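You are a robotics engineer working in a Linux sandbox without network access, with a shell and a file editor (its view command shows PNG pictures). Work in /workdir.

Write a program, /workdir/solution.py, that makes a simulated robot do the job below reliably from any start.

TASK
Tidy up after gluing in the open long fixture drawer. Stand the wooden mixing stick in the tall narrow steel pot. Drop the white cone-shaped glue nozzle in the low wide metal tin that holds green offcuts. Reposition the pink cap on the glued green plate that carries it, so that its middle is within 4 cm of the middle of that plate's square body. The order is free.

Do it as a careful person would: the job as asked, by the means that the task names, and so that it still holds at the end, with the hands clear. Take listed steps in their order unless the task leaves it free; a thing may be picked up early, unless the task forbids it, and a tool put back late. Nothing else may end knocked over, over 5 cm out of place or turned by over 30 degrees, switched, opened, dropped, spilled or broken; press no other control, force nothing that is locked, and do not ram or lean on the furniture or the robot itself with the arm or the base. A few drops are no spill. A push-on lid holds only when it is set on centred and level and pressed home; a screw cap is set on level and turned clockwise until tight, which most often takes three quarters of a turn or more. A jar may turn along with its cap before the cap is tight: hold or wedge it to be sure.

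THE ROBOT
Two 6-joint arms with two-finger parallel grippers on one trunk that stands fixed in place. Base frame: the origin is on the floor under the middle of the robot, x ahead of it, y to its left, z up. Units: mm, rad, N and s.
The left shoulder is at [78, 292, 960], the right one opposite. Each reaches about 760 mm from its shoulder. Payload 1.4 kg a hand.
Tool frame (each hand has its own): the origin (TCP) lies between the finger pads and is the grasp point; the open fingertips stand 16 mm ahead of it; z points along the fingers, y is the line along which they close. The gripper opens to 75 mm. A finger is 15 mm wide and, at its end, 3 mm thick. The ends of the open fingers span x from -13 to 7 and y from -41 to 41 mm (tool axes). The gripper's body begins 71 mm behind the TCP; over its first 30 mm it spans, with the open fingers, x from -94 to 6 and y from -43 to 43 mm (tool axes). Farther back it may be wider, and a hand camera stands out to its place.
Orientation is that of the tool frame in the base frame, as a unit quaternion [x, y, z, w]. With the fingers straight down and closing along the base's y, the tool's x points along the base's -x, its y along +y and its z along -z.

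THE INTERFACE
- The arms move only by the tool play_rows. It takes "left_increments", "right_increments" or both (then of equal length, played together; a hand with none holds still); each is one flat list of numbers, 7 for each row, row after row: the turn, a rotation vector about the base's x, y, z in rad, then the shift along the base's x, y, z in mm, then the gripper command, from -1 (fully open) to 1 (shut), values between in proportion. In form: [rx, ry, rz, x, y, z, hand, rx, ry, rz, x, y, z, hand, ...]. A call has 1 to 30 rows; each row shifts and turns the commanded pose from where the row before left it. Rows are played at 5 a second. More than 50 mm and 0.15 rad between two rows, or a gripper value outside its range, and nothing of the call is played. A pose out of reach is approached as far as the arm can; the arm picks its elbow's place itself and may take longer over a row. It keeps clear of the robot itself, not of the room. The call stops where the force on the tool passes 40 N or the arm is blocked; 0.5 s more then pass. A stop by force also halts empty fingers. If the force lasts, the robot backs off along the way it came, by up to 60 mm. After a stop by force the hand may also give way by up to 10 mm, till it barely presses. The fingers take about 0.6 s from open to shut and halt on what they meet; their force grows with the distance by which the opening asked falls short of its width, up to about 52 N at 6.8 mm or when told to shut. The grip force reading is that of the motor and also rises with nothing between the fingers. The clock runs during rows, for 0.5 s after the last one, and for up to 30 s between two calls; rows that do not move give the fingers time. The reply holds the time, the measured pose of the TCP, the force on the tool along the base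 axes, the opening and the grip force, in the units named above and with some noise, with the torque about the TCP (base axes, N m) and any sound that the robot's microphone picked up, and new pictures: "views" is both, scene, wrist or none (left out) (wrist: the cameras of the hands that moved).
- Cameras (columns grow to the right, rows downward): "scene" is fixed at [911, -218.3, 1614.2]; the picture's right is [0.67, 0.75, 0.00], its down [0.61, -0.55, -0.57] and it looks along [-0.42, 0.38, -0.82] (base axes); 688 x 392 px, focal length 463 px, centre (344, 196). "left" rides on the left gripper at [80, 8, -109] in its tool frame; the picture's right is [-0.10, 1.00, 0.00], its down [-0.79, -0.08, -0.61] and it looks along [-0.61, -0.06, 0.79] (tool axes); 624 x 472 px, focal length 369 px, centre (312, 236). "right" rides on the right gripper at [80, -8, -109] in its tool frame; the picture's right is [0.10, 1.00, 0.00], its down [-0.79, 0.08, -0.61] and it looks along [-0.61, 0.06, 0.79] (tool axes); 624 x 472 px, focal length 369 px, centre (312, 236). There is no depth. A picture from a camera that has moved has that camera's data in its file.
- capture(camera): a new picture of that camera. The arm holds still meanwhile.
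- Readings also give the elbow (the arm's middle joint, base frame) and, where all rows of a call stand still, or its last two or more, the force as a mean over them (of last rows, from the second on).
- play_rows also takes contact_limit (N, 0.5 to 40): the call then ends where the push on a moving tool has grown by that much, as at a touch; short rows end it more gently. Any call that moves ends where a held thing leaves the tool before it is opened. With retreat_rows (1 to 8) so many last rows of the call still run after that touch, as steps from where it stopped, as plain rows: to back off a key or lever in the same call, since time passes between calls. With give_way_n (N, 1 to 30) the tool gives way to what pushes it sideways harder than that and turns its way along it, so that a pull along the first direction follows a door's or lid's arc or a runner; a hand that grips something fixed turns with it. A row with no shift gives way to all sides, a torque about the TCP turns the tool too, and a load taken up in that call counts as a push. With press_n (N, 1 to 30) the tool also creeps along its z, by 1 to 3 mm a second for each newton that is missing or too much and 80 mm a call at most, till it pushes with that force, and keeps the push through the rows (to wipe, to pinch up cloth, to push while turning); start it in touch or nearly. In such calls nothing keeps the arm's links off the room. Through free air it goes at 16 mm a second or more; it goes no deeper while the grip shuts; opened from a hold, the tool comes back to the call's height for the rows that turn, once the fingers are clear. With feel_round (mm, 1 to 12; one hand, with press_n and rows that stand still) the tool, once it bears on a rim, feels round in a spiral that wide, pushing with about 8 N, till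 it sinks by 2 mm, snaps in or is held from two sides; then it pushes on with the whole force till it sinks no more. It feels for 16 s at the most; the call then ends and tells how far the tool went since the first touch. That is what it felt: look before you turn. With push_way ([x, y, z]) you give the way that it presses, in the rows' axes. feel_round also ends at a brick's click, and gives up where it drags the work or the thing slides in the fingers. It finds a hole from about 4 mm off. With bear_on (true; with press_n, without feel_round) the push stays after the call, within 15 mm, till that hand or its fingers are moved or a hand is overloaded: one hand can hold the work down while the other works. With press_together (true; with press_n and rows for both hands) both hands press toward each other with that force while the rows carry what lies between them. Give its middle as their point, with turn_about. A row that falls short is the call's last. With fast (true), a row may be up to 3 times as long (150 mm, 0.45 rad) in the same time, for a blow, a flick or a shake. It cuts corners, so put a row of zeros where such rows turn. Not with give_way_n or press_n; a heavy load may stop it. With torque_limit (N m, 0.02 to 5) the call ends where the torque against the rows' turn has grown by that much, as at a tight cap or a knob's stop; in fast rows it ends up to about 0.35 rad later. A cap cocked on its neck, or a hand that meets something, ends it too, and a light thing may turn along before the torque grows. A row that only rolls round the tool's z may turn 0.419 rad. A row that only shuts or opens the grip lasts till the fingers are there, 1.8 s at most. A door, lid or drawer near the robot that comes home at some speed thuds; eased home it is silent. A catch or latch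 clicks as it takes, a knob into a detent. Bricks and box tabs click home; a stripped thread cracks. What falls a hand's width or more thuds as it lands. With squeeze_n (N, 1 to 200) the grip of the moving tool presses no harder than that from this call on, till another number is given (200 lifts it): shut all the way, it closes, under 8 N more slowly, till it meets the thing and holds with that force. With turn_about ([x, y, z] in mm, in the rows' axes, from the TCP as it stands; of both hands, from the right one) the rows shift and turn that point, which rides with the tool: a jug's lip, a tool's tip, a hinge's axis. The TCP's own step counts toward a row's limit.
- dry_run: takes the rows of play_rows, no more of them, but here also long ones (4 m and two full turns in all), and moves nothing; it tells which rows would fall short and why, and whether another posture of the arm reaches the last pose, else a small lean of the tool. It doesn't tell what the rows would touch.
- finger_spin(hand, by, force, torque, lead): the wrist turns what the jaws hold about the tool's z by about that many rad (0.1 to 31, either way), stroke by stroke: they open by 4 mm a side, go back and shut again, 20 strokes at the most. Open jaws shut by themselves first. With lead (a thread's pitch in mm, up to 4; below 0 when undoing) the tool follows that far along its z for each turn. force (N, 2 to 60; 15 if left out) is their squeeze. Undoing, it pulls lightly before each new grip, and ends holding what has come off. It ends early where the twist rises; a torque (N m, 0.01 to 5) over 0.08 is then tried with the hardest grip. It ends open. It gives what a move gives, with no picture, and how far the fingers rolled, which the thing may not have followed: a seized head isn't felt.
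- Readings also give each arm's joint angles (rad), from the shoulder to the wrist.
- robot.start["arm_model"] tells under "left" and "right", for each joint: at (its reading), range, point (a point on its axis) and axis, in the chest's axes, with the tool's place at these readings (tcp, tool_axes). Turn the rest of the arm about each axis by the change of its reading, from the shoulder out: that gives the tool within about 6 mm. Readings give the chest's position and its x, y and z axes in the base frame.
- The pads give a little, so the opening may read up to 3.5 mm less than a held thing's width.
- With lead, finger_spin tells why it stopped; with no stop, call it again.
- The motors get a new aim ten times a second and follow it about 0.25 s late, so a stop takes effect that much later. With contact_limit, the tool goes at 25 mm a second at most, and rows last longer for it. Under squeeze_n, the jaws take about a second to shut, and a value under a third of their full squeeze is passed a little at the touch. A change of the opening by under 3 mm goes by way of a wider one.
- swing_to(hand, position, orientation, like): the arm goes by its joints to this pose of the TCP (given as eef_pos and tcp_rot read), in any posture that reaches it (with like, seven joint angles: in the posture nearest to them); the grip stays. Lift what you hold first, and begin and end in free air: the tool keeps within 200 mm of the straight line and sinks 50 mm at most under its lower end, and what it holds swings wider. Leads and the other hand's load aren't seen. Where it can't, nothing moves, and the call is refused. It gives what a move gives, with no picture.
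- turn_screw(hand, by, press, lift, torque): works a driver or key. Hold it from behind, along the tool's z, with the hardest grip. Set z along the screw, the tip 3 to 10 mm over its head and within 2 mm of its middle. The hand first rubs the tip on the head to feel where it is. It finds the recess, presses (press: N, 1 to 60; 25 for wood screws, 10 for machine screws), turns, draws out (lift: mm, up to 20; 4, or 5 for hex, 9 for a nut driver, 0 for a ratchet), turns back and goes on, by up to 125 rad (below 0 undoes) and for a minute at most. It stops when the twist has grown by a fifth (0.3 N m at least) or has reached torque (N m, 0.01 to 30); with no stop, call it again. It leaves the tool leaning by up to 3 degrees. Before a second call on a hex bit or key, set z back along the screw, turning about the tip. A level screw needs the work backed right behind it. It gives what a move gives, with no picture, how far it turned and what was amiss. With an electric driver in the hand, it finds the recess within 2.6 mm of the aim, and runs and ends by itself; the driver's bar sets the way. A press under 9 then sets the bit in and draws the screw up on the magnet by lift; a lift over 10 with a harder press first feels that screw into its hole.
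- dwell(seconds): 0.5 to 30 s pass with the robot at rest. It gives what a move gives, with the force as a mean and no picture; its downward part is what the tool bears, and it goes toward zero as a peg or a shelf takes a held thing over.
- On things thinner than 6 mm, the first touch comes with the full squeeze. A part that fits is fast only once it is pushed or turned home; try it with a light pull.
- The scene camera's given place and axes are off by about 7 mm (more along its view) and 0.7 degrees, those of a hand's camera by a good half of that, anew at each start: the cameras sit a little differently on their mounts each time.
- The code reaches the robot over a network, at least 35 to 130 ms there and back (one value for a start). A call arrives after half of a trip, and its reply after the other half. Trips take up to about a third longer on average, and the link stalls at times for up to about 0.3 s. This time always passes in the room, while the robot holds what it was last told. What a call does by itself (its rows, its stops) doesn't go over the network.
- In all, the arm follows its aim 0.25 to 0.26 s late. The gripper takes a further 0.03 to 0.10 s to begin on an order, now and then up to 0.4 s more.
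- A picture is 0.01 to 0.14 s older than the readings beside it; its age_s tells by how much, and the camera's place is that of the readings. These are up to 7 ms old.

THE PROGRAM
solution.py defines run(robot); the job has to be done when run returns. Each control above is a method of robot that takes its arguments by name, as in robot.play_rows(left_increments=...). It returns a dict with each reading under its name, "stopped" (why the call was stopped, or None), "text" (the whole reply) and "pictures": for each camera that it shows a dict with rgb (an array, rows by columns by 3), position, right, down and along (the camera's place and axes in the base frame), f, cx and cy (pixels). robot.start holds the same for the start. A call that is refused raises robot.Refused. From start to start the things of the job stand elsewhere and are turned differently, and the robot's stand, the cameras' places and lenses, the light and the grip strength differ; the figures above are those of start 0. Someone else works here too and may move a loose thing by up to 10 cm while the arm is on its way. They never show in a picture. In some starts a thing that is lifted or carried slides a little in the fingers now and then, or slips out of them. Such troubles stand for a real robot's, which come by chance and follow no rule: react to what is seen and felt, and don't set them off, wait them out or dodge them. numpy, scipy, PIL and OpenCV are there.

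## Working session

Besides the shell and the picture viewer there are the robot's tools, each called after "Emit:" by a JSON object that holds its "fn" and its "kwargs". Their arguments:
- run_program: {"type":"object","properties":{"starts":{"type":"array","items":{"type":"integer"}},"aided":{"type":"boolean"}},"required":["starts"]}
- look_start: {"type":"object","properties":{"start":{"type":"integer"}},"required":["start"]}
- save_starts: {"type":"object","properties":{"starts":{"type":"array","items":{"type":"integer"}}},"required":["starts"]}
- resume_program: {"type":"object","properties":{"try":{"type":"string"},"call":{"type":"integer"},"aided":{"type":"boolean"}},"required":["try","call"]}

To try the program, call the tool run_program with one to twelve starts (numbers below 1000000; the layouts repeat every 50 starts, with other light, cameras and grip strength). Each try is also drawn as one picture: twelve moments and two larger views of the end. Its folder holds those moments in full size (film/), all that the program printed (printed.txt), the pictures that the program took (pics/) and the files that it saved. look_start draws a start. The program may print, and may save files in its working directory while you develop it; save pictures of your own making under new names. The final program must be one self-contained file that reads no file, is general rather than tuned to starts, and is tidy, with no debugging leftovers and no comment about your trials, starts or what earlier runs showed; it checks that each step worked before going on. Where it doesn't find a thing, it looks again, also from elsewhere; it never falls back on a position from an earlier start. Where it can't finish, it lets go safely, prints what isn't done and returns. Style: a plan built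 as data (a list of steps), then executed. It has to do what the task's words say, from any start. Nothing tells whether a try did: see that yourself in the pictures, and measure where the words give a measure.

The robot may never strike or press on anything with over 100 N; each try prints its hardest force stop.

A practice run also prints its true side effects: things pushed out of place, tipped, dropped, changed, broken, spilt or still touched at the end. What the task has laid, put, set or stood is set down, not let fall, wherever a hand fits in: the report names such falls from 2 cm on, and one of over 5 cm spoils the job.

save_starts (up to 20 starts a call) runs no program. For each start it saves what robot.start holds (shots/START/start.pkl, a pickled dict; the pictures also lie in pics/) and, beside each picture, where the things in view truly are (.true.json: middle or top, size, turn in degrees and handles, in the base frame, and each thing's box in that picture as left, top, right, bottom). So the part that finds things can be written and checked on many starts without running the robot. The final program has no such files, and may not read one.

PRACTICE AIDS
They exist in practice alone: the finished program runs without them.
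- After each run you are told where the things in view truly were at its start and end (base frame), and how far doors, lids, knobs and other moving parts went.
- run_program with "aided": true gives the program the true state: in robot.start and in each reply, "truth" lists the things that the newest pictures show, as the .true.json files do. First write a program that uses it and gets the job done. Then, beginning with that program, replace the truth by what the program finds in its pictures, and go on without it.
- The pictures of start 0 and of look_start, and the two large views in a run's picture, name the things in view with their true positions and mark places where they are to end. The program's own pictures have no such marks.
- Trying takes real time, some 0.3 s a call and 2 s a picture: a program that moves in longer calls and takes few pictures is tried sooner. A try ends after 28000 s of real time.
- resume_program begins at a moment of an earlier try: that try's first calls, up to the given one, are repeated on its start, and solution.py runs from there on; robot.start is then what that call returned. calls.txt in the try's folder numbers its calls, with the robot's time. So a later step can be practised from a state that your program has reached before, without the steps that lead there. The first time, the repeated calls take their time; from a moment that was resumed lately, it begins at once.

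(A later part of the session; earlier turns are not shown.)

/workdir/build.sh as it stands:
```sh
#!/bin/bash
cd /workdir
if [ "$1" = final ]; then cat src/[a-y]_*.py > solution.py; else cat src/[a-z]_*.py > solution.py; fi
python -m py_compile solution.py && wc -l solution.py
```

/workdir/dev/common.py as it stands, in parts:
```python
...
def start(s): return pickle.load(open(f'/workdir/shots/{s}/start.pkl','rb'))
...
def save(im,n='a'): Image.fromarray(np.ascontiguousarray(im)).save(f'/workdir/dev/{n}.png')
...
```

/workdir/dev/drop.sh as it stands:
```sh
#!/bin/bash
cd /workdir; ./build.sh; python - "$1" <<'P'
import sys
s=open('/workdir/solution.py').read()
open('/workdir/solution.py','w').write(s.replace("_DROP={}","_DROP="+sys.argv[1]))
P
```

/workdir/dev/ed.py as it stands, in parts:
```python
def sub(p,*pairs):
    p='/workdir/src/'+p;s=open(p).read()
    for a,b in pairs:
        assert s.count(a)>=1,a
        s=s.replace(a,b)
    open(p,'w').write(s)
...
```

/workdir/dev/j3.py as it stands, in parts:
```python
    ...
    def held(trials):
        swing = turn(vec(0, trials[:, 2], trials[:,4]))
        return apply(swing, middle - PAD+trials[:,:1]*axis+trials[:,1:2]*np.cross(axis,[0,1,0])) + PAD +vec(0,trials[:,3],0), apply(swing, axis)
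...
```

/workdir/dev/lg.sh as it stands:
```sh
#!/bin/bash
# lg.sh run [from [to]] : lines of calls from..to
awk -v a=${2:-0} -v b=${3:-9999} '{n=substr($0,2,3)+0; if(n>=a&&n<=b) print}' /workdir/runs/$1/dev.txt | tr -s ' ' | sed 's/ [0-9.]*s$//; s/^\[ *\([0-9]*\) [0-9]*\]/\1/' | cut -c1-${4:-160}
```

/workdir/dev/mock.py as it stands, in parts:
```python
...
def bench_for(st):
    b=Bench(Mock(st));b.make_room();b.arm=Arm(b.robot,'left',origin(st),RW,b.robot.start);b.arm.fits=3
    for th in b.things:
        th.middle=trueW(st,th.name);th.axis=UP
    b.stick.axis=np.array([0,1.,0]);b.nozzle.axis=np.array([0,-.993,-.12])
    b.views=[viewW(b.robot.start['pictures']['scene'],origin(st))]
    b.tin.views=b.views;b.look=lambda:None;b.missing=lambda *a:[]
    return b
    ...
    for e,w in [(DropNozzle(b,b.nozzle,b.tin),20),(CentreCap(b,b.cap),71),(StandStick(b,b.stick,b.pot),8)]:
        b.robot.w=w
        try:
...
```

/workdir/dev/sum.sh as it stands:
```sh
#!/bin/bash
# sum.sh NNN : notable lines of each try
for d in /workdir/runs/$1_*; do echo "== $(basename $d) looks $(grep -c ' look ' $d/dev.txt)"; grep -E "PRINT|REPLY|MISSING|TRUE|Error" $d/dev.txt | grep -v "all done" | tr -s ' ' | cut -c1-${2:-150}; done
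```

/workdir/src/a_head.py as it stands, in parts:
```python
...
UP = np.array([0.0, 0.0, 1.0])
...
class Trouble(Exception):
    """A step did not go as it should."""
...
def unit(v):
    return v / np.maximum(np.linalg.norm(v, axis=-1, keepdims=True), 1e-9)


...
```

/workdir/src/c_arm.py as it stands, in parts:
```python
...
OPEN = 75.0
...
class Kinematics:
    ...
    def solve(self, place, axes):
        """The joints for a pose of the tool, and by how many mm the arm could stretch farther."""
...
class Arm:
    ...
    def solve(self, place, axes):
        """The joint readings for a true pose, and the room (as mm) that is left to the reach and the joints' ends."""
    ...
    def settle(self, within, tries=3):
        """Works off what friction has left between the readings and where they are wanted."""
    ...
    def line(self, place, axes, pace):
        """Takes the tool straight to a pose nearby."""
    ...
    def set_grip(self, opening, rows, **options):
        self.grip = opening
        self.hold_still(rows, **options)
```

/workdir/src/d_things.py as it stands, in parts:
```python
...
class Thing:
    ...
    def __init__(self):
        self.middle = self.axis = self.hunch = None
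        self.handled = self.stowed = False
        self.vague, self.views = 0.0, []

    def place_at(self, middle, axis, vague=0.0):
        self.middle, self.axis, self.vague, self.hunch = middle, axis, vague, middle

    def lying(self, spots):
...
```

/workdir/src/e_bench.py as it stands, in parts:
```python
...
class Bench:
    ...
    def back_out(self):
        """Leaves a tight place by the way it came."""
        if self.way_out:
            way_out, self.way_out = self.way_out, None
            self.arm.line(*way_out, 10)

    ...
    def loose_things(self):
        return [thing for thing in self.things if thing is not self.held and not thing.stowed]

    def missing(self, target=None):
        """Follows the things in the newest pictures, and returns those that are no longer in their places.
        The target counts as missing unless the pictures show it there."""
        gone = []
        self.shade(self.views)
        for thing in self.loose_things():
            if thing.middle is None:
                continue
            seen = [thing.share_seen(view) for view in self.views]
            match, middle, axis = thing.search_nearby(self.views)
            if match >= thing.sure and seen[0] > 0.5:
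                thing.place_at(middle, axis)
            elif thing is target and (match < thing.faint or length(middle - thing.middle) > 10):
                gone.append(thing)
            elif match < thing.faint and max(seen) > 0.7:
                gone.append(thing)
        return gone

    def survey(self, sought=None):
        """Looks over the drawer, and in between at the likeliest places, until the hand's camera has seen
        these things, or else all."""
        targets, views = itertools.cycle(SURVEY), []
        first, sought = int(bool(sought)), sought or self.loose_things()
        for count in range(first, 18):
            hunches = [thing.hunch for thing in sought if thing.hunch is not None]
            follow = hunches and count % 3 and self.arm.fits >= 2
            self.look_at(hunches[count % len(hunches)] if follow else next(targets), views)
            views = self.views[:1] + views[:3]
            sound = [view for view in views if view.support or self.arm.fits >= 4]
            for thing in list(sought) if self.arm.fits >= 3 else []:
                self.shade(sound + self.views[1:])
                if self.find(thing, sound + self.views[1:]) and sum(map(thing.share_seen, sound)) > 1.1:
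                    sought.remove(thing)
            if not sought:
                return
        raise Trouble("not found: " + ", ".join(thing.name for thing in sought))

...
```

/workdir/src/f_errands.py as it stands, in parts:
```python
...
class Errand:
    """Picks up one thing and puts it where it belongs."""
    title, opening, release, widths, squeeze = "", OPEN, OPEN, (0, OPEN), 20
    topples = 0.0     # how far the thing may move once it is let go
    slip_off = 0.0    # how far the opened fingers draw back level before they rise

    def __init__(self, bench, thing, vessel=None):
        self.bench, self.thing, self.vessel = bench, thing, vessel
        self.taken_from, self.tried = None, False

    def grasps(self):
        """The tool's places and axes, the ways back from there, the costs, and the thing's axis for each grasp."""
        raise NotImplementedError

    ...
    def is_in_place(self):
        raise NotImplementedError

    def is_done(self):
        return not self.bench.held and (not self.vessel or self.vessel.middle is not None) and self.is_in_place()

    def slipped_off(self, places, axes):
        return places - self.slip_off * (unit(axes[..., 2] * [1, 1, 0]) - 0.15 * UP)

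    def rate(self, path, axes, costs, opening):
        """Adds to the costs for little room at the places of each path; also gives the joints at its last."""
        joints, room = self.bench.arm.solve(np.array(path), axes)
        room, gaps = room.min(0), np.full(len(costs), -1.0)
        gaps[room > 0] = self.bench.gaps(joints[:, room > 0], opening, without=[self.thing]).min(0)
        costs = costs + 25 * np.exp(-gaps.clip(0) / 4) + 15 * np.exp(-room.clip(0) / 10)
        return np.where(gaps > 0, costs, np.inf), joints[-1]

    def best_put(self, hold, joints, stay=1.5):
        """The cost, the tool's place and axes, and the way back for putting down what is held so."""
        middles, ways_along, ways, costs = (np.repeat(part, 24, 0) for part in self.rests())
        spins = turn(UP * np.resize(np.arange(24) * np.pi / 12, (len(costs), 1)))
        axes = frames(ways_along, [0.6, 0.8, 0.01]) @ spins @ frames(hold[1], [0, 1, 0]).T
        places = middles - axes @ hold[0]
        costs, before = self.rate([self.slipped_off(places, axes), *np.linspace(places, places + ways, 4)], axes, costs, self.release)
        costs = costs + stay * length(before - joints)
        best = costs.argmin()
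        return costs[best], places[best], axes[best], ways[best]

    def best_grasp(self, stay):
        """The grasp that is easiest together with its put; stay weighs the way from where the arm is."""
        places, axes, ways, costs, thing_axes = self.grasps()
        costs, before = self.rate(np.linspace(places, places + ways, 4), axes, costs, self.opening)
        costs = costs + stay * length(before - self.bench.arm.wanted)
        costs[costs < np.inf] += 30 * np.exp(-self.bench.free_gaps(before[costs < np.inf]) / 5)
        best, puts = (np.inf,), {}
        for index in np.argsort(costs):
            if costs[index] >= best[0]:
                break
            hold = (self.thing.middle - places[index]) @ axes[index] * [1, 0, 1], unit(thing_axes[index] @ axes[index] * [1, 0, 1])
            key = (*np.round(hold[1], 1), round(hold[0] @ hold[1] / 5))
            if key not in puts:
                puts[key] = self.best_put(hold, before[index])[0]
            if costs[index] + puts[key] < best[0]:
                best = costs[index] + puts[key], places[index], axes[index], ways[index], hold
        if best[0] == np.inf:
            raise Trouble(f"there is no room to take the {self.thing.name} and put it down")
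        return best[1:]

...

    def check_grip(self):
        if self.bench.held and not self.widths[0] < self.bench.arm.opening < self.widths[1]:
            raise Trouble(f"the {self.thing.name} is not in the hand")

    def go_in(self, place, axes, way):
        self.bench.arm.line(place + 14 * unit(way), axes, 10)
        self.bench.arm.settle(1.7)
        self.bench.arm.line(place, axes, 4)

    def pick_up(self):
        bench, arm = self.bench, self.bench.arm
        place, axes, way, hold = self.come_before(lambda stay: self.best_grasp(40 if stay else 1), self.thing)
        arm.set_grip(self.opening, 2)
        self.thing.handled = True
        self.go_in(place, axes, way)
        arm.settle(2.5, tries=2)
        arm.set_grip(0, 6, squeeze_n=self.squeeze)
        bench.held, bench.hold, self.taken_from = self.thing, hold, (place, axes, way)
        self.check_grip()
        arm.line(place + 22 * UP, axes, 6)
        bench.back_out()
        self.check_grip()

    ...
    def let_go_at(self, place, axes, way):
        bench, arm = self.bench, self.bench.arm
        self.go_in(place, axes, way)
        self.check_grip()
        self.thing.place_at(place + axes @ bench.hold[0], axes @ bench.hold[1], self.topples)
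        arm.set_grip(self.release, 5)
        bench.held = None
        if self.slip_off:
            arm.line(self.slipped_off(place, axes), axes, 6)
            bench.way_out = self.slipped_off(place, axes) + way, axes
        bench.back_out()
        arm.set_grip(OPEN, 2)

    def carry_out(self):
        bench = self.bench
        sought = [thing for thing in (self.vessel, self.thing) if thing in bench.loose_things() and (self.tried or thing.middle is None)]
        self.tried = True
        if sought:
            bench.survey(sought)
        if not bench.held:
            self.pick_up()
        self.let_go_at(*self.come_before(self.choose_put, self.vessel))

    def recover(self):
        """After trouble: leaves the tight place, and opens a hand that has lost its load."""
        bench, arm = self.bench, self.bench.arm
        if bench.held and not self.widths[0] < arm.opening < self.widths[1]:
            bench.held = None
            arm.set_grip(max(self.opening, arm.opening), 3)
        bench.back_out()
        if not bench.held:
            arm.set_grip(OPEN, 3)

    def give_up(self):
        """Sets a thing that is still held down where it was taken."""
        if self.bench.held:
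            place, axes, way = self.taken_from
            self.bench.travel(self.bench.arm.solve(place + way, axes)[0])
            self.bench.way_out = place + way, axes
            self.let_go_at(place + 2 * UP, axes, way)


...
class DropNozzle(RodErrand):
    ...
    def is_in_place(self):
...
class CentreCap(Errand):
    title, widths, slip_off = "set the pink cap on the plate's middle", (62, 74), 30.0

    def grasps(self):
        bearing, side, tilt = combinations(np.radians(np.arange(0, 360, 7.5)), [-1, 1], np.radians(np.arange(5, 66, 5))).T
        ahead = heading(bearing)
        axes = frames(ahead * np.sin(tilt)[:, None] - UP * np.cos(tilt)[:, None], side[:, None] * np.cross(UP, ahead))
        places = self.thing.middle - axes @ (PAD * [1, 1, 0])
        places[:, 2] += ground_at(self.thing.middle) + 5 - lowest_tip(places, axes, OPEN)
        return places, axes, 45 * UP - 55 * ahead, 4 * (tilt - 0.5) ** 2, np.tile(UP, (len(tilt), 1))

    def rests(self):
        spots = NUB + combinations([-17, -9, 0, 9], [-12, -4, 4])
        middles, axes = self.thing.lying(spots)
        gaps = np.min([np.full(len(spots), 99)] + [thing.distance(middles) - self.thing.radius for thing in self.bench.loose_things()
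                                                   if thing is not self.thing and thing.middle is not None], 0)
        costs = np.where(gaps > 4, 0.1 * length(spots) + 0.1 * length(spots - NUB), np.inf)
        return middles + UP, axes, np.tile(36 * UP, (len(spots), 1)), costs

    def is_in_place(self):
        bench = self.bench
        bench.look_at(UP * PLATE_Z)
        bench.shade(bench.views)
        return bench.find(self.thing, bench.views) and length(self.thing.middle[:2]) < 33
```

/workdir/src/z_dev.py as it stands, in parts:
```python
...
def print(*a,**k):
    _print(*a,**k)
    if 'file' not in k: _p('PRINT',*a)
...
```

```bash
cd /workdir && cat dev/ed.py && cd dev && python - <<'P'
from ed import *
sub('f_errands.py',
("""    slip_off = 0.0    # how far the opened fingers draw back level before they rise
""","""    slide = 0.0       # how far the open fingers go level, on to the thing and off it
"""),
("""        return not self.bench.held and (not self.vessel or self.vessel.middle is not None) and self.is_in_place()

    def slipped_off(self, places, axes):
        return places - self.slip_off * (unit(axes[..., 2] * [1, 1, 0]) - 0.15 * UP)
""","""        return not self.bench.held and (not self.vessel or self.vessel.found) and self.is_in_place()

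    def slid_back(self, places, axes):
        return places - self.slide * (unit(axes[..., 2] * [1, 1, 0]) - 0.08 * UP)
"""),
("self.rate([self.slipped_off(places, axes), *np.linspace(places, places + ways, 4)], axes, costs, self.release)",
 "self.rate(self.path(places, axes, ways), axes, costs, self.release)"),
("self.rate(np.linspace(places, places + ways, 4), axes, costs, self.opening)",
 "self.rate(self.path(places, axes, ways), axes, costs, self.opening)"),
("""    def rate(self, path, axes, costs, opening):
        \"\"\"Adds to the costs for little room at the places of each path; also gives the joints at its last.\"\"\"
        joints, room = self.bench.arm.solve(np.array(path), axes)
""","""    def rate(self, places, axes, ways, costs, opening):
        \"\"\"Adds to the costs for little room on each way to a place; also gives the joints at the way's start.\"\"\"
        path = [*np.linspace(self.slid_back(places, axes), places, 2 if self.slide else 0, endpoint=False),
                *np.linspace(places, places + ways, 4)]
        joints, room = self.bench.arm.solve(np.array(path), axes)
"""),
("self.rate(self.path(places, axes, ways), axes, costs, self.release)","self.rate(places, axes, ways, costs, self.release)"),
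("self.rate(self.path(places, axes, ways), axes, costs, self.opening)","self.rate(places, axes, ways, costs, self.opening)"),
("""        self.go_in(place, axes, way)
        arm.settle(2.5, tries=2)
        arm.set_grip(0, 6, squeeze_n=self.squeeze)
""","""        entry = self.slid_back(place, axes)
        self.go_in(entry, axes, place + way - entry)
        if self.slide:
            arm.settle(2.5, tries=2)
            arm.line(place, axes, 6)
        arm.settle(2.5, tries=2)
        arm.set_grip(0, 6, squeeze_n=self.squeeze)
"""),
("""        if self.slip_off:
            arm.line(self.slipped_off(place, axes), axes, 6)
            bench.way_out = self.slipped_off(place, axes) + way, axes
        bench.back_out()
        arm.set_grip(OPEN, 2)
""","""        if self.slide:
            arm.line(self.slid_back(place, axes), axes, 6)
            bench.way_out = self.slid_back(place, axes) + UP * way[2], axes
        bench.back_out()
        arm.set_grip(0, 6, squeeze_n=self.squeeze)
        if self.fills_grip():
            bench.held = self.thing
            raise Trouble(f"the {self.thing.name} has stayed in the hand")
        arm.set_grip(OPEN, 4)
"""),
("""    def check_grip(self):
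        if self.bench.held and not self.widths[0] < self.bench.arm.opening < self.widths[1]:
""","""    def fills_grip(self):
        return self.widths[0] < self.bench.arm.opening < self.widths[1]

    def check_grip(self):
        if self.bench.held and not self.fills_grip():
"""),
("""        if bench.held and not self.widths[0] < arm.opening < self.widths[1]:
            bench.held = None
""","""        if bench.held is self.thing and not self.fills_grip():
            bench.held = None
"""),
("""        sought = [thing for thing in (self.vessel, self.thing) if thing in bench.loose_things() and (self.tried or thing.middle is None)]
""","""        if bench.held not in (None, self.thing):
            raise Trouble(f"the hand still holds the {bench.held.name}")
        sought = [thing for thing in (self.vessel, self.thing) if thing in bench.loose_things() and (self.tried or not thing.found)]
"""),
("""        if self.bench.held:
            place, axes, way = self.taken_from""","""        if self.bench.held is self.thing:
            place, axes, way = self.taken_from"""),
("""title, widths, slip_off = "set the pink cap on the plate's middle", (62, 74), 30.0""",
 """title, widths, slide = "set the pink cap on the plate's middle", (62, 74.3), 50.0"""),
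("45 * UP - 55 * ahead","45 * UP - self.slide * ahead"),
)
sub('d_things.py',
("self.handled = self.stowed = False","self.found = self.handled = self.stowed = False"),
("        self.middle, self.axis, self.vague, self.hunch = middle, axis, vague, middle\n","        self.middle, self.axis, self.vague, self.hunch, self.found = middle, axis, vague, middle, True\n"),
)
sub('e_bench.py',
("""            if thing.middle is None:
                continue
            seen""","""            if not thing.found:
                continue
            seen"""),
("""        raise Trouble("not found: " + ", ".join""","""        for thing in sought:
            thing.found = False
        raise Trouble("not found: " + ", ".join"""),
)
P
cd /workdir && ./build.sh && sed -i 's/th.middle=trueW(st,th.name);th.axis=UP/th.place_at(trueW(st,th.name),UP)/; s/b.robot.w=w$/b.robot.w=w;e.fills_grip=lambda:bool(b.held)/' dev/mock.py && cd dev && export OMP_NUM_THREADS=1 OPENBLAS_NUM_THREADS=1 && (python mock.py 0 1 2 3 4 5 6 7 8 9 10 11 12 13 14 15 16 17 18 19 > m1.txt & python mock.py 20 21 22 23 24 25 26 27 28 29 30 31 32 33 34 35 36 37 38 39 > m2.txt; wait; cat m1.txt m2.txt)
```

```text
def sub(p,*pairs):
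    p='/workdir/src/'+p;s=open(p).read()
    for a,b in pairs:
        assert s.count(a)>=1,a
        s=s.replace(a,b)
    open(p,'w').write(s)
def between(p,a,b):
    s=open('/workdir/src/'+p).read();i=s.index(a);return s[i:s.index(b,i)]
1507 solution.py
0 | zle 16/57 13/59 | cap 14/66 14/44 | ick 8/41 32/67
1 | zle 15/49 16/53 | cap 12/33 13/27 | ick 6/32 31/23
2 | zle 16/78 13/66 | cap 16/73 17/52 | ick 10/45 31/70
3 | zle 16/51 17/65 | cap 12/46 13/33 | ick 6/33 21/63
4 | zle 16/56 13/61 | cap 14/65 14/43 | ick 8/41 32/68
5 | zle 16/50 14/79 | cap 13/67 14/36 | ick 8/37 32/45
6 | zle 16/74 14/54 | cap 15/58 16/55 | ick 10/42 31/70
7 | zle 15/50 14/66 | cap 13/53 14/36 | ick 8/37 32/45
8 | zle 16/51 17/46 | cap 12/53 13/33 | ick 6/37 32/54
9 | zle 16/51 17/64 | cap 12/46 13/33 | ick 6/37 18/45
10 | zle 16/56 13/47 | cap 14/57 14/43 | ick 8/38 25/41
11 | zle 16/78 17/56 | cap 16/49 17/55 | ick 9/64 21/47
12 | zle 16/50 16/53 | cap 13/53 14/36 | ick 8/42 21/53
13 | zle 16/100 13/121 | cap 16/77 17/55 | ick 10/45 31/47
14 | zle 15/55 11/51 | cap 14/57 14/44 | ick 8/38 19/44
15 | zle 16/57 13/59 | cap 14/66 14/44 | ick 8/38 10/46
16 | zle 15/55 21/60 | cap 14/57 14/44 | ick 8/38 20/44
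17 | zle 16/74 13/69 | cap 15/58 16/55 | ick 10/42 24/66
18 | zle 16/49 15/52 | cap 12/59 13/33 | ick 6/37 16/54
19 | zle 16/56 16/79 | cap 14/57 14/43 | ick 8/41 11/70
20 | zle 15/57 13/81 | cap 14/57 14/44 | ick 8/38 25/40
21 | zle 15/49 16/24 | cap 12/36 13/27 | ick 6/32 31/42
22 | zle 13/52 18/74 | cap 15/76 16/55 | ick 10/42 31/71
23 | zle 16/51 17/55 | cap 12/46 13/33 | ick 6/37 12/54
24 | zle 13/54 14/57 | cap 13/53 14/36 | ick 8/38 15/60
25 | zle 16/51 13/71 | cap 12/46 13/33 | ick 6/33 25/40
26 | zle 16/50 13/51 | cap 13/61 14/36 | ick 8/38 25/68
27 | zle 16/48 15/57 | cap 12/53 13/33 | ick 6/37 32/45
28 | zle 16/100 13/90 | cap 16/77 17/55 | ick 9/63 24/44
29 | zle 16/51 10/52 | cap 12/46 13/33 | ick 6/33 25/36
30 | zle 16/50 15/75 | cap 13/53 14/36 | ick 8/37 32/60
31 | zle 15/140 15/150 | cap 16/77 17/55 | ick 9/64 24/45
32 | zle 10/48 15/72 | cap 12/46 13/33 | ick 6/33 25/40
33 | zle 16/57 13/52 | cap 14/57 14/43 | ick 8/41 14/61
34 | zle 13/48 15/81 | cap 12/46 13/33 | ick 6/37 22/45
35 | zle 16/56 10/98 | cap 14/65 14/43 | ick 8/37 25/42
36 | zle 16/50 21/35 | cap 13/65 14/36 | ick 7/39 17/42
37 | zle 16/120 13/66 | cap 16/61 17/55 | ick 10/45 31/49
38 | zle 14/69 12/56 | cap 12/53 13/33 | ick 6/37 31/53
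39 | zle 16/50 15/40 | cap 13/53 14/36 | ick 8/38 32/45
```

```bash
cd /workdir && dev/drop.sh "{'glue nozzle':(6,30),'pink cap':(6,22),'mixing stick':(8,34)}"
```

```text
1507 solution.py
```

Emit:
{"fn": "run_program", "kwargs": {"starts": [29,31,32,34], "aided": true}}

```text
start 29: the program ran to its end; ended at 555 s after 207 calls; force stops 0; side effects: none; picture: runs/023_start29/film.png
truly, at the start (base frame, mm): mixing stick middle [552.0, -50.0, 808.0], turned -45.0 degrees; stick pot middle [460.0, -25.0, 797.0], turned 30.0 degrees; glue nozzle middle [516.0, 89.0, 767.0], turned -45.0 degrees; scrap tin middle [649.0, 238.0, 785.0], turned -59.0 degrees; pink cap middle [688.0, 61.0, 815.0], turned -45.0 degrees; glued right-hand green plate middle [654.0, -58.0, 805.0], turned -45.0 degrees; sprue offcut middle [631.0, 237.0, 779.0], turned -59.0 degrees
truly, at the end (base frame, mm): mixing stick middle [457.0, -32.0, 839.0], turned -157.0 degrees; stick pot middle [460.0, -25.0, 797.0], turned 30.0 degrees; glue nozzle middle [649.0, 237.0, 788.0], turned -17.0 degrees; scrap tin middle [649.0, 238.0, 785.0], turned -59.0 degrees; pink cap middle [683.0, -23.0, 815.0], turned -52.0 degrees; glued right-hand green plate middle [653.0, -58.0, 805.0], turned -45.0 degrees; sprue offcut middle [658.0, 222.0, 779.0], turned -59.0 degrees; long fixture drawer middle [697.0, 173.0, 752.0], slid to 420.0 (shut 0.0, open 420.0); sprue offcut middle [661.0, 256.0, 780.0], turned -59.0 degrees; glued left-hand green plate middle [948.0, 236.0, 805.0], turned -45.0 degrees; rubber stamp middle [230.0, -675.0, 799.0], turned -40.0 degrees
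truly, parts that move: long fixture drawer slides from 0 (shut) to 420 (open) mm: 420 at the start, 420 to 420 on the way, 420 at the end
drop the glue nozzle in the tin: forced drop
set the pink cap on the plate's middle: forced drop
set the pink cap on the plate's middle: the pink cap has stayed in the hand
set the pink cap on the plate's middle: the pink cap has stayed in the hand
stand the mixing stick in the pot: forced drop
all done

start 31: the program ran to its end; ended at 1079 s after 241 calls; force stops 0; side effects: stick on the floor; picture: runs/023_start31/film.png
truly, at the start (base frame, mm): mixing stick middle [482.0, 20.0, 808.0], turned -45.0 degrees; stick pot middle [355.0, 62.0, 797.0], turned -108.0 degrees; glue nozzle middle [445.0, 160.0, 767.0], turned -45.0 degrees; scrap tin middle [525.0, 257.0, 785.0], turned 104.0 degrees; pink cap middle [618.0, 132.0, 815.0], turned -45.0 degrees; glued right-hand green plate middle [583.0, 13.0, 805.0], turned -45.0 degrees; short fixture drawer middle [485.0, -498.0, 750.0], slid to 0.0 (shut 0.0, open 420.0); glued left-hand green plate middle [594.0, -571.0, 805.0], turned -45.0 degrees; sprue offcut middle [513.0, 244.0, 779.0], turned 104.0 degrees; sprue offcut middle [521.0, 274.0, 779.0], turned 104.0 degrees; sprue offcut middle [543.0, 252.0, 779.0], turned 104.0 degrees; long fixture drawer middle [627.0, 244.0, 752.0], slid to 420.0 (shut 0.0, open 420.0)
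truly, at the end (base frame, mm): stick pot middle [355.0, 62.0, 797.0], turned -108.0 degrees; glue nozzle middle [526.0, 237.0, 797.0], turned 38.0 degrees; scrap tin middle [526.0, 256.0, 785.0], turned 104.0 degrees; pink cap middle [619.0, 38.0, 815.0], turned -50.0 degrees; glued right-hand green plate middle [584.0, 12.0, 805.0], turned -45.0 degrees; sprue offcut middle [532.0, 235.0, 769.0], turned 62.0 degrees; sprue offcut middle [543.0, 252.0, 779.0], turned 104.0 degrees; sprue offcut middle [522.0, 274.0, 779.0], turned 104.0 degrees; long fixture drawer middle [627.0, 244.0, 752.0], slid to 419.7 (shut 0.0, open 420.0); short fixture drawer middle [485.0, -498.0, 750.0], slid to 0.0 (shut 0.0, open 420.0); glued left-hand green plate middle [594.0, -571.0, 805.0], turned -45.0 degrees; glued left-hand green plate middle [878.0, 307.0, 805.0], turned -45.0 degrees
truly, parts that move: short fixture drawer slides from 0 (shut) to 420 (open) mm: 0 at the start, 0 to 0 on the way, 0 at the end; long fixture drawer slides from 0 (shut) to 420 (open) mm: 420 at the start, 419.7 to 420 on the way, 419.7 at the end
drop the glue nozzle in the tin: forced drop
set the pink cap on the plate's middle: forced drop
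stand the mixing stick in the pot: forced drop
stand the mixing stick in the pot: not found: mixing stick
stand the mixing stick in the pot: not found: mixing stick
stand the mixing stick in the pot: there is no room to look from
stand the mixing stick in the pot: there is no room to look from
stand the mixing stick in the pot: there is no room to look from
stand the mixing stick in the pot: there is no room to look from
stand the mixing stick in the pot: there is no room to look from
not done: stand the mixing stick in the pot

start 32: the program ran to its end; ended at 553 s after 178 calls; force stops 0; side effects: stick on the floor; picture: runs/023_start32/film.png
truly, at the start (base frame, mm): mixing stick middle [552.0, -50.0, 808.0], turned -45.0 degrees; stick pot middle [440.0, -10.0, 797.0], turned -104.0 degrees; glue nozzle middle [516.0, 89.0, 767.0], turned -45.0 degrees; scrap tin middle [608.0, 156.0, 785.0], turned 120.0 degrees; pink cap middle [688.0, 61.0, 815.0], turned -45.0 degrees; glued right-hand green plate middle [654.0, -58.0, 805.0], turned -45.0 degrees; sprue offcut middle [599.0, 172.0, 779.0], turned 120.0 degrees; sprue offcut middle [600.0, 141.0, 779.0], turned 120.0 degrees; sprue offcut middle [627.0, 157.0, 779.0], turned 120.0 degrees
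truly, at the end (base frame, mm): mixing stick middle [250.0, -327.0, 4.0], turned 167.0 degrees; stick pot middle [440.0, -10.0, 797.0], turned -105.0 degrees; glue nozzle middle [604.0, 151.0, 793.0], turned -99.0 degrees; scrap tin middle [608.0, 156.0, 785.0], turned 120.0 degrees; pink cap middle [683.0, -29.0, 815.0], turned -92.0 degrees; glued right-hand green plate middle [654.0, -58.0, 805.0], turned -45.0 degrees; sprue offcut middle [600.0, 140.0, 779.0], turned 120.0 degrees; sprue offcut middle [599.0, 172.0, 779.0], turned 120.0 degrees; sprue offcut middle [609.0, 170.0, 769.0], turned -42.0 degrees; long fixture drawer middle [697.0, 173.0, 752.0], slid to 420.0 (shut 0.0, open 420.0); glued left-hand green plate middle [948.0, 236.0, 805.0], turned -45.0 degrees; rubber stamp middle [230.0, -675.0, 799.0], turned -40.0 degrees
truly, parts that move: long fixture drawer slides from 0 (shut) to 420 (open) mm: 420 at the start, 420 to 420 on the way, 420 at the end
drop the glue nozzle in the tin: forced drop
set the pink cap on the plate's middle: forced drop
stand the mixing stick in the pot: forced drop
stand the mixing stick in the pot: there is no room to look from
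stand the mixing stick in the pot: there is no room to look from
stand the mixing stick in the pot: there is no room to look from
stand the mixing stick in the pot: there is no room to look from
stand the mixing stick in the pot: there is no room to look from
stand the mixing stick in the pot: there is no room to look from
stand the mixing stick in the pot: there is no room to look from
not done: stand the mixing stick in the pot

start 34: the program ran to its end; ended at 575 s after 208 calls; force stops 0; side effects: none; picture: runs/023_start34/film.png
truly, at the start (base frame, mm): mixing stick middle [552.0, -50.0, 808.0], turned -45.0 degrees; stick pot middle [420.0, -3.0, 797.0], turned -170.0 degrees; glue nozzle middle [516.0, 89.0, 767.0], turned -45.0 degrees; scrap tin middle [607.0, 161.0, 785.0], turned 159.0 degrees; pink cap middle [688.0, 61.0, 815.0], turned -45.0 degrees; glued right-hand green plate middle [654.0, -58.0, 805.0], turned -45.0 degrees; sprue offcut middle [590.0, 168.0, 779.0], turned 159.0 degrees; sprue offcut middle [610.0, 143.0, 779.0], turned 159.0 degrees; sprue offcut middle [620.0, 173.0, 779.0], turned 159.0 degrees
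truly, at the end (base frame, mm): mixing stick middle [416.0, -3.0, 839.0], turned -112.0 degrees; stick pot middle [420.0, -3.0, 797.0], turned -170.0 degrees; glue nozzle middle [608.0, 160.0, 789.0], turned -71.0 degrees; scrap tin middle [607.0, 161.0, 785.0], turned 159.0 degrees; pink cap middle [683.0, -27.0, 815.0], turned -76.0 degrees; glued right-hand green plate middle [655.0, -58.0, 805.0], turned -45.0 degrees; sprue offcut middle [610.0, 143.0, 779.0], turned 159.0 degrees; sprue offcut middle [590.0, 167.0, 779.0], turned 159.0 degrees; long fixture drawer middle [698.0, 173.0, 752.0], slid to 419.9 (shut 0.0, open 420.0); glued left-hand green plate middle [948.0, 236.0, 805.0], turned -45.0 degrees
truly, parts that move: long fixture drawer slides from 0 (shut) to 420 (open) mm: 420 at the start, 419.9 to 420 on the way, 419.9 at the end
drop the glue nozzle in the tin: forced drop
set the pink cap on the plate's middle: forced drop
stand the mixing stick in the pot: the mixing stick is not in the hand
stand the mixing stick in the pot: forced drop
all done
```

```bash
cd /workdir && dev/sum.sh 023 170 | head -70
```

```text
== 023_start29 looks 38
[ 7 25] TRUE moved pink cap [-60.1 69.5 815. ] -> [-10.6 62.4 815. ] [0. 0. 1.]
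[ 39 140] PRINT drop the glue nozzle in the tin: forced drop
[ 40 150] TRUE moved glue nozzle [-204.4 -42.2 831. ] -> [-238.3 -35.1 767. ] [ 0.7 0.7 -0.1]
[ 88 296] TRUE moved pink cap [-10.6 62.4 815. ] -> [ -7.1 60.3 815. ] [0. 0. 1.]
[ 94 302] PRINT set the pink cap on the plate's middle: forced drop
[ 95 312] TRUE moved pink cap [ -8.5 60.3 818. ] -> [-39.6 49. 815. ] [0. 0. 1.]
[113 354] TRUE moved pink cap [-39.6 49. 815. ] -> [-34.7 46.9 815. ] [0. 0. 1.]
[123 371] TRUE moved pink cap [ -3.5 5.9 815. ] -> [-48.8 -9.7 815. ] [-0. -0. 1.]
[124 373] TRUE moved pink cap [-48.8 -9.7 815. ] -> [-50.9 -11.8 850. ] [-0. -0. 1.]
[125 375] PRINT set the pink cap on the plate's middle: the pink cap has stayed in the hand
[132 387] TRUE moved pink cap [ -2.8 5.2 815. ] -> [-48.8 -8.3 816. ] [-0. -0. 1.]
[133 388] TRUE moved pink cap [-48.8 -8.3 816. ] -> [-51.6 -9.7 850. ] [-0. -0. 1.]
[134 390] PRINT set the pink cap on the plate's middle: the pink cap has stayed in the hand
[158 440] TRUE moved mixing stick [ -78.5 -105.9 808. ] -> [ -76.4 -105.1 811. ] [ 0.1 -1. -0.1]
[163 443] PRINT stand the mixing stick in the pot: forced drop
[164 450] TRUE moved mixing stick [ -91.2 -105.9 873. ] -> [ -90.5 -100.9 808. ] [1. 0.1 0. ]
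[189 512] TRUE moved mixing stick [ -90.5 -100.9 808. ] -> [-87. -98.8 809. ] [-0.5 0.9 0. ]
== 023_start31 looks 83
[ 7 22] TRUE moved pink cap [-59.8 70.2 815. ] -> [-16. 71.6 815. ] [0. 0. 1.]
[ 8 23] TRUE moved pink cap [-16. 71.6 815. ] -> [ 34.9 73. 815. ] [0. 0. 1.]
[ 29 101] PRINT drop the glue nozzle in the tin: forced drop
[ 30 110] TRUE moved glue nozzle [-206.2 -39.4 832. ] -> [-199.8 78.7 797. ] [ 0.8 -0.1 0.6]
[ 50 146] PRINT set the pink cap on the plate's middle: forced drop
[ 76 201] TRUE moved mixing stick [ -76.8 -105.1 808. ] -> [ -80.3 -104.4 809. ] [-0. -1. -0.]
[ 81 205] PRINT stand the mixing stick in the pot: forced drop
[ 82 215] TRUE moved mixing stick [ -83.1 -108.7 866. ] -> [ -72.5 -464.4 4. ] [-0.1 -1. 0. ]
[128 522] PRINT stand the mixing stick in the pot: not found: mixing stick
[175 819] PRINT stand the mixing stick in the pot: not found: mixing stick
[200 941] PRINT stand the mixing stick in the pot: there is no room to look from
[209 982] PRINT stand the mixing stick in the pot: there is no room to look from
[216 1002] PRINT stand the mixing stick in the pot: there is no room to look from
[223 1023] PRINT stand the mixing stick in the pot: there is no room to look from
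[231 1047] PRINT stand the mixing stick in the pot: there is no room to look from
[241 1078] PRINT not done: stand the mixing stick in the pot
== 023_start32 looks 55
[ 30 100] PRINT drop the glue nozzle in the tin: forced drop
[ 31 108] TRUE moved glue nozzle [-205.8 -43.6 832. ] -> [-183.1 73.8 793. ] [-0.7 -0.5 0.5]
[ 44 139] TRUE moved pink cap [-60.1 69.5 815. ] -> [-56.6 68.8 815. ] [0. 0. 1.]
[ 49 143] PRINT set the pink cap on the plate's middle: forced drop
[ 50 151] TRUE moved pink cap [-58. 68.8 830. ] -> [-72.8 62.4 815. ] [-0. -0. 1.]
[ 68 188] TRUE moved pink cap [-72.8 62.4 815. ] -> [-69.3 63.1 815. ] [0. 0. 1.]
[ 99 246] PRINT stand the mixing stick in the pot: forced drop
[100 257] TRUE moved mixing stick [ -91.9 -112.2 869. ] -> [ -95.5 -514.6 4. ] [-0.5 0.8 0. ]
[120 366] PRINT stand the mixing stick in the pot: there is no room to look from
[127 399] PRINT stand the mixing stick in the pot: there is no room to look from
[134 422] PRINT stand the mixing stick in the pot: there is no room to look from
[146 455] PRINT stand the mixing stick in the pot: there is no room to look from
[153 475] PRINT stand the mixing stick in the pot: there is no room to look from
[162 500] PRINT stand the mixing stick in the pot: there is no room to look from
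[169 524] PRINT stand the mixing stick in the pot: there is no room to look from
[178 553] PRINT not done: stand the mixing stick in the pot
== 023_start34 looks 42
[ 26 96] PRINT drop the glue nozzle in the tin: forced drop
[ 27 106] TRUE moved glue nozzle [-205.1 -33. 787. ] -> [-204.4 -42.2 767. ] [ 0. -1. -0.1]
[ 75 239] TRUE moved pink cap [-60.1 69.5 815. ] -> [-56.6 68.8 815. ] [0. 0. 1.]
[ 80 244] PRINT set the pink cap on the plate's middle: forced drop
[ 81 255] TRUE moved pink cap [-57.3 68.1 832. ] -> [-69.3 63.1 815. ] [0. 0. 1.]
[109 312] TRUE moved pink cap [ -0.7 5.9 815. ] -> [ -2.1 3. 815. ] [0. 0. 1.]
[122 346] TRUE moved mixing stick [ -77.8 -105.1 808. ] -> [-59.4 -16.1 807. ] [-0. -1. 0.]
[127 354] PRINT stand the mixing stick in the pot: the mixing stick is not in the hand
[157 434] PRINT stand the mixing stick in the pot: forced drop
[158 440] TRUE moved mixing stick [-74.3 -23.8 868. ] -> [-61.5 -42.2 807. ] [-1. -0.1 0. ]
[189 527] TRUE moved mixing stick [-61.5 -42.2 807. ] -> [-58. -41.5 809. ] [ 0.1 -1. 0. ]
```

```bash
cd /workdir && grep -H "FORCED" runs/02[23]_*/dev.txt | tr -s ' ' | cut -c1-120; grep -n -E "grasp|put|grip|stayed" runs/023_start29/dev.txt | tr -s ' ' | cut -c1-170 | sed -n 12,45p
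```

```text
runs/022_start29/dev.txt:[ 31 135] FORCED DROP at [-207.7 -12.8 845.2]
runs/022_start29/dev.txt:[ 86 285] FORCED DROP at [-115.2 55.4 865. ]
runs/022_start29/dev.txt:[172 455] FORCED DROP at [-98.2 -67.2 878.4]
runs/022_start30/dev.txt:[ 25 100] FORCED DROP at [-206.7 -2.5 846.4]
runs/022_start30/dev.txt:[ 91 268] FORCED DROP at [-110.9 47.8 864.3]
runs/022_start30/dev.txt:[112 311] FORCED DROP at [ -88.4 -150.4 880.8]
runs/022_start31/dev.txt:[ 25 100] FORCED DROP at [-207.2 -4.5 847.3]
runs/022_start31/dev.txt:[ 42 138] FORCED DROP at [-90.3 17.7 868.6]
runs/022_start33/dev.txt:[ 30 104] FORCED DROP at [-214.3 134.9 887.8]
runs/022_start33/dev.txt:[ 49 141] FORCED DROP at [-54.9 38.9 841.1]
runs/022_start33/dev.txt:[ 96 241] FORCED DROP at [-92.9 -50.6 879.2]
runs/023_start29/dev.txt:[ 36 140] FORCED DROP at [-207.3 -12.6 843.9]
runs/023_start29/dev.txt:[ 91 302] FORCED DROP at [-10.9 61.1 836.1]
runs/023_start29/dev.txt:[160 443] FORCED DROP at [ -94. -143. 883.2]
runs/023_start31/dev.txt:[ 26 101] FORCED DROP at [-208.7 -3.7 845.5]
runs/023_start31/dev.txt:[ 48 146] FORCED DROP at [ 2.9 5.9 861.3]
runs/023_start31/dev.txt:[ 78 205] FORCED DROP at [ -84.3 -152.5 879.8]
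runs/023_start32/dev.txt:[ 27 100] FORCED DROP at [-206.2 -12.3 845.2]
runs/023_start32/dev.txt:[ 46 143] FORCED DROP at [-66.2 67.3 838.4]
runs/023_start32/dev.txt:[ 96 246] FORCED DROP at [ -97.5 -156.8 879.9]
runs/023_start34/dev.txt:[ 23 96] FORCED DROP at [-208.8 1.4 801.9]
runs/023_start34/dev.txt:[ 77 244] FORCED DROP at [-59.7 66. 840.5]
runs/023_start34/dev.txt:[154 434] FORCED DROP at [-79.6 -72.5 881. ]
75:[ 83 287] grasp [ -9.6 59.8 820.1] z [0.84, 0.35, -0.42] y [-0.38, 0.92, 0.0] hold [ 4.3 -0. 2.9] gap 12 room 16 0.1s
78:[ 90 299] grip 0 -> 71.1
91:[106 337] grasp [-39.6 48.7 820.1] z [0.78, 0.45, -0.42] y [-0.5, 0.87, 0.0] hold [4.3 0. 2.9] gap 12 room 44 0.1s
94:[108 345] grasp [-43.1 45.6 820.1] z [0.78, 0.45, -0.42] y [-0.5, 0.87, 0.0] hold [4.3 0. 2.9] gap 12 room 49 0.0s
97:[114 356] grip 0 -> 72.5
98:[116 359] put [ -9.8 3.7 821.1] z [0.83, 0.36, -0.42] axis [-0.0, 0.0, 1.0] gap 13 room 33 0.0s
102:[118 362] put [ -9.8 3.7 821.1] z [0.83, 0.36, -0.42] axis [-0.0, 0.0, 1.0] gap 13 room 34 0.0s
106:[125 375] grip 0 -> 72.5
107:[125 375] PRINT set the pink cap on the plate's middle: the pink cap has stayed in the hand
108:[125 375] put [ -9.8 3.7 821.1] z [0.83, 0.36, -0.42] axis [-0.0, 0.0, 1.0] gap 13 room 34 0.0s
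112:[127 377] put [ -9.8 3.7 821.1] z [0.83, 0.36, -0.42] axis [-0.0, 0.0, 1.0] gap 13 room 34 0.0s
116:[134 390] grip 0 -> 72.5
117:[134 390] PRINT set the pink cap on the plate's middle: the pink cap has stayed in the hand
118:[134 390] put [ -9.8 3.7 821.1] z [0.83, 0.36, -0.42] axis [-0.0, 0.0, 1.0] gap 13 room 34 0.0s
122:[136 393] put [ -9.8 3.7 821.1] z [0.83, 0.36, -0.42] axis [-0.0, 0.0, 1.0] gap 13 room 34 0.0s
124:[145 412] grip 0 -> 0.0
127:[148 419] grasp [ -82.4 -144.1 817.7] z [0.42, 0.0, -0.91] y [0.91, 0.0, 0.42] hold [40. -0. 11.3] gap 5 room 36 0.2s
129:[150 424] grasp [ -80.6 -142.9 817.7] z [0.42, 0.02, -0.91] y [0.91, 0.05, 0.42] hold [40. -0. 11.3] gap 5 room 32 0.1s
132:[158 440] grip 0 -> 6.8
133:[160 443] put [-159.5 -153.3 881.3] z [0.79, -0.59, -0.15] axis [-0.11, 0.11, -0.99] gap 35 room 78 0.0s
150:[179 489] grasp [-118.6 -68.4 819.8] z [0.34, -0.16, -0.93] y [-0.76, -0.63, -0.17] hold [36. 0. 26.4] gap 12 room 23 0.2s
152:[182 496] grasp [-117.2 -70.4 819.8] z [0.34, -0.16, -0.93] y [-0.76, -0.63, -0.17] hold [36. -0. 26.4] gap 12 room 22 0.1s
155:[189 512] grip 0 -> 7.0
156:[191 516] put [-163.1 -165. 883.9] z [0.35, 0.87, -0.34] axis [-0.0, 0.0, -1.0] gap 42 room 53 0.0s
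158:[194 524] put [-163.1 -165. 883.9] z [0.35, 0.87, -0.34] axis [-0.0, 0.0, -1.0] gap 42 room 53 0.0s
160:[202 541] grip 0 -> 0.1
```

```bash
cd /workdir && python - <<'P'
import json,glob
for f in sorted(glob.glob('shots/*/pics/*scene.true.json'))[:3]:
    d=json.load(open(f))
    for t in (d if isinstance(d,list) else d.get('things',d)):
        if 'cap' in t['name'] or 'stick' in t['name']: print(t)
P
for d in runs/0{15,20,22,23}_start*; do echo -n "$(basename $d): "; grep -E "grip 0 -> (6[2-9]|7)[0-9]?\.[0-9]" $d/dev.txt | awk '$NF>60{printf "%s ",$NF}'; echo; done; ls runs/023_start29/pics | sed -n 1,200p | grep left.png | tr '\n' ' '; grep " look " runs/023_start29/dev.txt | sed -n 20,28p
```

```text
{'name': 'mixing stick', 'centre': [517.0, -15.0, 808.0], 'size': [8.0, 8.0, 150.0], 'yaw': -45.0, 'tilt': 90, 'foot_top_z': [804.0, 812.0], 'box': [253, 248, 329, 255]}
{'name': 'stick pot', 'centre': [418.0, 25.0, 797.0], 'size': [56.0, 56.0, 75.0], 'yaw': 156.0, 'tilt': 0, 'foot_top_z': [760.0, 835.0], 'box': [261, 191, 292, 232]}
{'name': 'pink cap', 'centre': [653.0, 97.0, 815.0], 'size': [73.0, 72.0, 26.0], 'yaw': -45.0, 'tilt': 0, 'foot_top_z': [802.0, 828.0], 'box': [360, 244, 399, 282]}
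{'name': 'mixing stick', 'centre': [588.0, -15.0, 808.0], 'size': [8.0, 8.0, 150.0], 'yaw': -45.0, 'tilt': 90, 'foot_top_z': [804.0, 812.0], 'box': [377, 282, 413, 347]}
{'name': 'stick pot', 'centre': [489.0, 0.0, 797.0], 'size': [56.0, 56.0, 75.0], 'yaw': -139.0, 'tilt': 0, 'foot_top_z': [760.0, 835.0], 'box': [324, 298, 357, 351]}
{'name': 'pink cap', 'centre': [724.0, 97.0, 815.0], 'size': [73.0, 72.0, 26.0], 'yaw': -45.0, 'tilt': 0, 'foot_top_z': [802.0, 828.0], 'box': [419, 234, 457, 268]}
{'name': 'mixing stick', 'centre': [517.0, -15.0, 808.0], 'size': [8.0, 8.0, 150.0], 'yaw': -45.0, 'tilt': 90, 'foot_top_z': [804.0, 812.0], 'box': [269, 220, 320, 249]}
{'name': 'stick pot', 'centre': [416.0, 16.0, 797.0], 'size': [56.0, 56.0, 75.0], 'yaw': -37.0, 'tilt': 0, 'foot_top_z': [760.0, 835.0], 'box': [285, 184, 309, 217]}
{'name': 'pink cap', 'centre': [653.0, 97.0, 815.0], 'size': [73.0, 72.0, 26.0], 'yaw': -45.0, 'tilt': 0, 'foot_top_z': [802.0, 828.0], 'box': [336, 256, 367, 287]}
015_start1: 71.8 71.8 
015_start10: 72.1 
015_start12: 72.3 
015_start13: 72.4 
015_start15: 
015_start24: 72.2 
015_start4: 72.0 
015_start7: 72.1 
020_start16: 70.6 
020_start17: 72.4 
020_start19: 71.2 
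020_start20: 70.6 
020_start22: 70.6 
020_start23: 71.0 71.0 
020_start25: 71.0 
020_start26: 70.9 72.1 
020_start27: 71.4 73.6 72.4 
020_start28: 72.2 
022_start29: 72.4 
022_start30: 71.2 
022_start31: 72.6 73.6 71.6 
022_start33: 71.8 72.1 
023_start29: 71.1 72.5 72.5 72.5 
023_start31: 73.0 
023_start32: 72.1 71.8 
023_start34: 72.5 72.4 
000_left.png 005_left.png 007_left.png 012_left.png 015_left.png 020_left.png 025_left.png 029_left.png 032_left.png 036_left.png 057_left.png 059_left.png 061_left.png 063_left.png 065_left.png 069_left.png 073_left.png 075_left.png 087_left.png 097_left.png 099_left.png 119_left.png 121_left.png 124_left.png 126_left.png 136_left.png 145_left.png 154_left.png 167_left.png 169_left.png 190_left.png 193_left.png 195_left.png 197_left.png 199_left.png 202_left.png 215_left.png 226_left.png 228_left.png [ 83  287] look 19 sup 83 fits 19 [-59  41 864]
[101  322] look 20 sup 60 fits 20 [-47  -1 914]
[103  326] look 21 sup 64 fits 21 [-76  32 871]
[106  337] look 22 sup 137 fits 22 [-98  20 891]
[108  345] look 23 sup 87 fits 23 [-83  25 863]
[118  362] look 24 sup 68 fits 24 [-10   4 858]
[127  377] look 25 sup 60 fits 25 [ -9   2 859]
[136  393] look 26 sup 61 fits 26 [-10   2 858]
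[148  419] look 27 sup 59 fits 27 [-53 -25 910]
```

```bash
cd /workdir && dev/lg.sh 023_start29 108 146 150; sed -n 119,128p runs/023_start29/calls.txt | cut -c1-200; python - <<'P'
from PIL import Image
d='/workdir/runs/023_start29/pics/'
ims=[Image.open(d+n) for n in ('126_left.png','136_left.png','145_left.png')]
o=Image.new('RGB',(624*3,472))
for i,m in enumerate(ims): o.paste(m,(624*i,0))
o.resize((1500,378)).save('/workdir/dev/a.png')
P
```

```text
108 look 23 sup 87 fits 23 [-83 25 863]
108 search_nearby steel pot 2 0.13 err [-3.6 -4.2 0.5] 0deg
108 grasp [-43.1 45.6 820.1] z [0.78, 0.45, -0.42] y [-0.5, 0.87, 0.0] hold [4.3 0. 2.9] gap 12 room 49
112 miss [-0.1 0.2 -0.4 0.1 -0.1 -0.1] [1.3 0.9 0.4]
113 TRUE moved pink cap [-39.6 49. 815. ] -> [-34.7 46.9 815. ] [0. 0. 1.]
114 grip 0 -> 72.5
116 put [ -9.8 3.7 821.1] z [0.83, 0.36, -0.42] axis [-0.0, 0.0, 1.0] gap 13 room 33
118 look 24 sup 68 fits 24 [-10 4 858]
118 search_nearby steel pot 2 0.00 err [-7.9 -6.7 0.5] 0deg
118 search_nearby mixing stick 2 0.00 err [ 3.6 8.6 -0.5] 15deg
118 put [ -9.8 3.7 821.1] z [0.83, 0.36, -0.42] axis [-0.0, 0.0, 1.0] gap 13 room 34
121 miss [-0.1 0.2 -0.1 -0.3 0. -0.2] [ 0.1 1.2 -0.7]
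123 TRUE moved pink cap [ -3.5 5.9 815. ] -> [-48.8 -9.7 815. ] [-0. -0. 1.]
124 TRUE moved pink cap [-48.8 -9.7 815. ] -> [-50.9 -11.8 850. ] [-0. -0. 1.]
125 grip 0 -> 72.5
125 PRINT set the pink cap on the plate's middle: the pink cap has stayed in the hand
125 put [ -9.8 3.7 821.1] z [0.83, 0.36, -0.42] axis [-0.0, 0.0, 1.0] gap 13 room 34
127 look 25 sup 60 fits 25 [ -9 2 859]
127 search_nearby steel pot 2 0.00 err [-7.9 -6.7 0.5] 0deg
127 search_nearby mixing stick 2 0.00 err [14.9 -4.3 -0.5] 16deg
127 put [ -9.8 3.7 821.1] z [0.83, 0.36, -0.42] axis [-0.0, 0.0, 1.0] gap 13 room 34
130 miss [ 0. -0.1 0.5 -0.5 0.2 0.2] [-0.7 0.2 -0.7]
132 TRUE moved pink cap [ -2.8 5.2 815. ] -> [-48.8 -8.3 816. ] [-0. -0. 1.]
133 TRUE moved pink cap [-48.8 -8.3 816. ] -> [-51.6 -9.7 850. ] [-0. -0. 1.]
134 grip 0 -> 72.5
134 PRINT set the pink cap on the plate's middle: the pink cap has stayed in the hand
134 put [ -9.8 3.7 821.1] z [0.83, 0.36, -0.42] axis [-0.0, 0.0, 1.0] gap 13 room 34
136 look 26 sup 61 fits 26 [-10 2 858]
136 search_nearby steel pot 2 0.00 err [-7.9 -6.7 0.5] 0deg
136 search_nearby mixing stick 2 0.00 err [-1.2 -5. -0.5] 2deg
136 put [ -9.8 3.7 821.1] z [0.83, 0.36, -0.42] axis [-0.0, 0.0, 1.0] gap 13 room 34
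141 miss [ 0. -0. 0.4 -0.5 0. -0. ] [-0.3 -0.4 -1.2]
145 grip 0 -> 0.0
119 364.2 s play_rows
120 365.6 s play_rows
121 367.2 s play_rows
122 368.8 s play_rows
123 371.3 s play_rows
124 372.9 s play_rows
125 374.6 s play_rows
126 376.5 s play_rows
127 377.2 s play_rows
128 379.6 s play_rows
```

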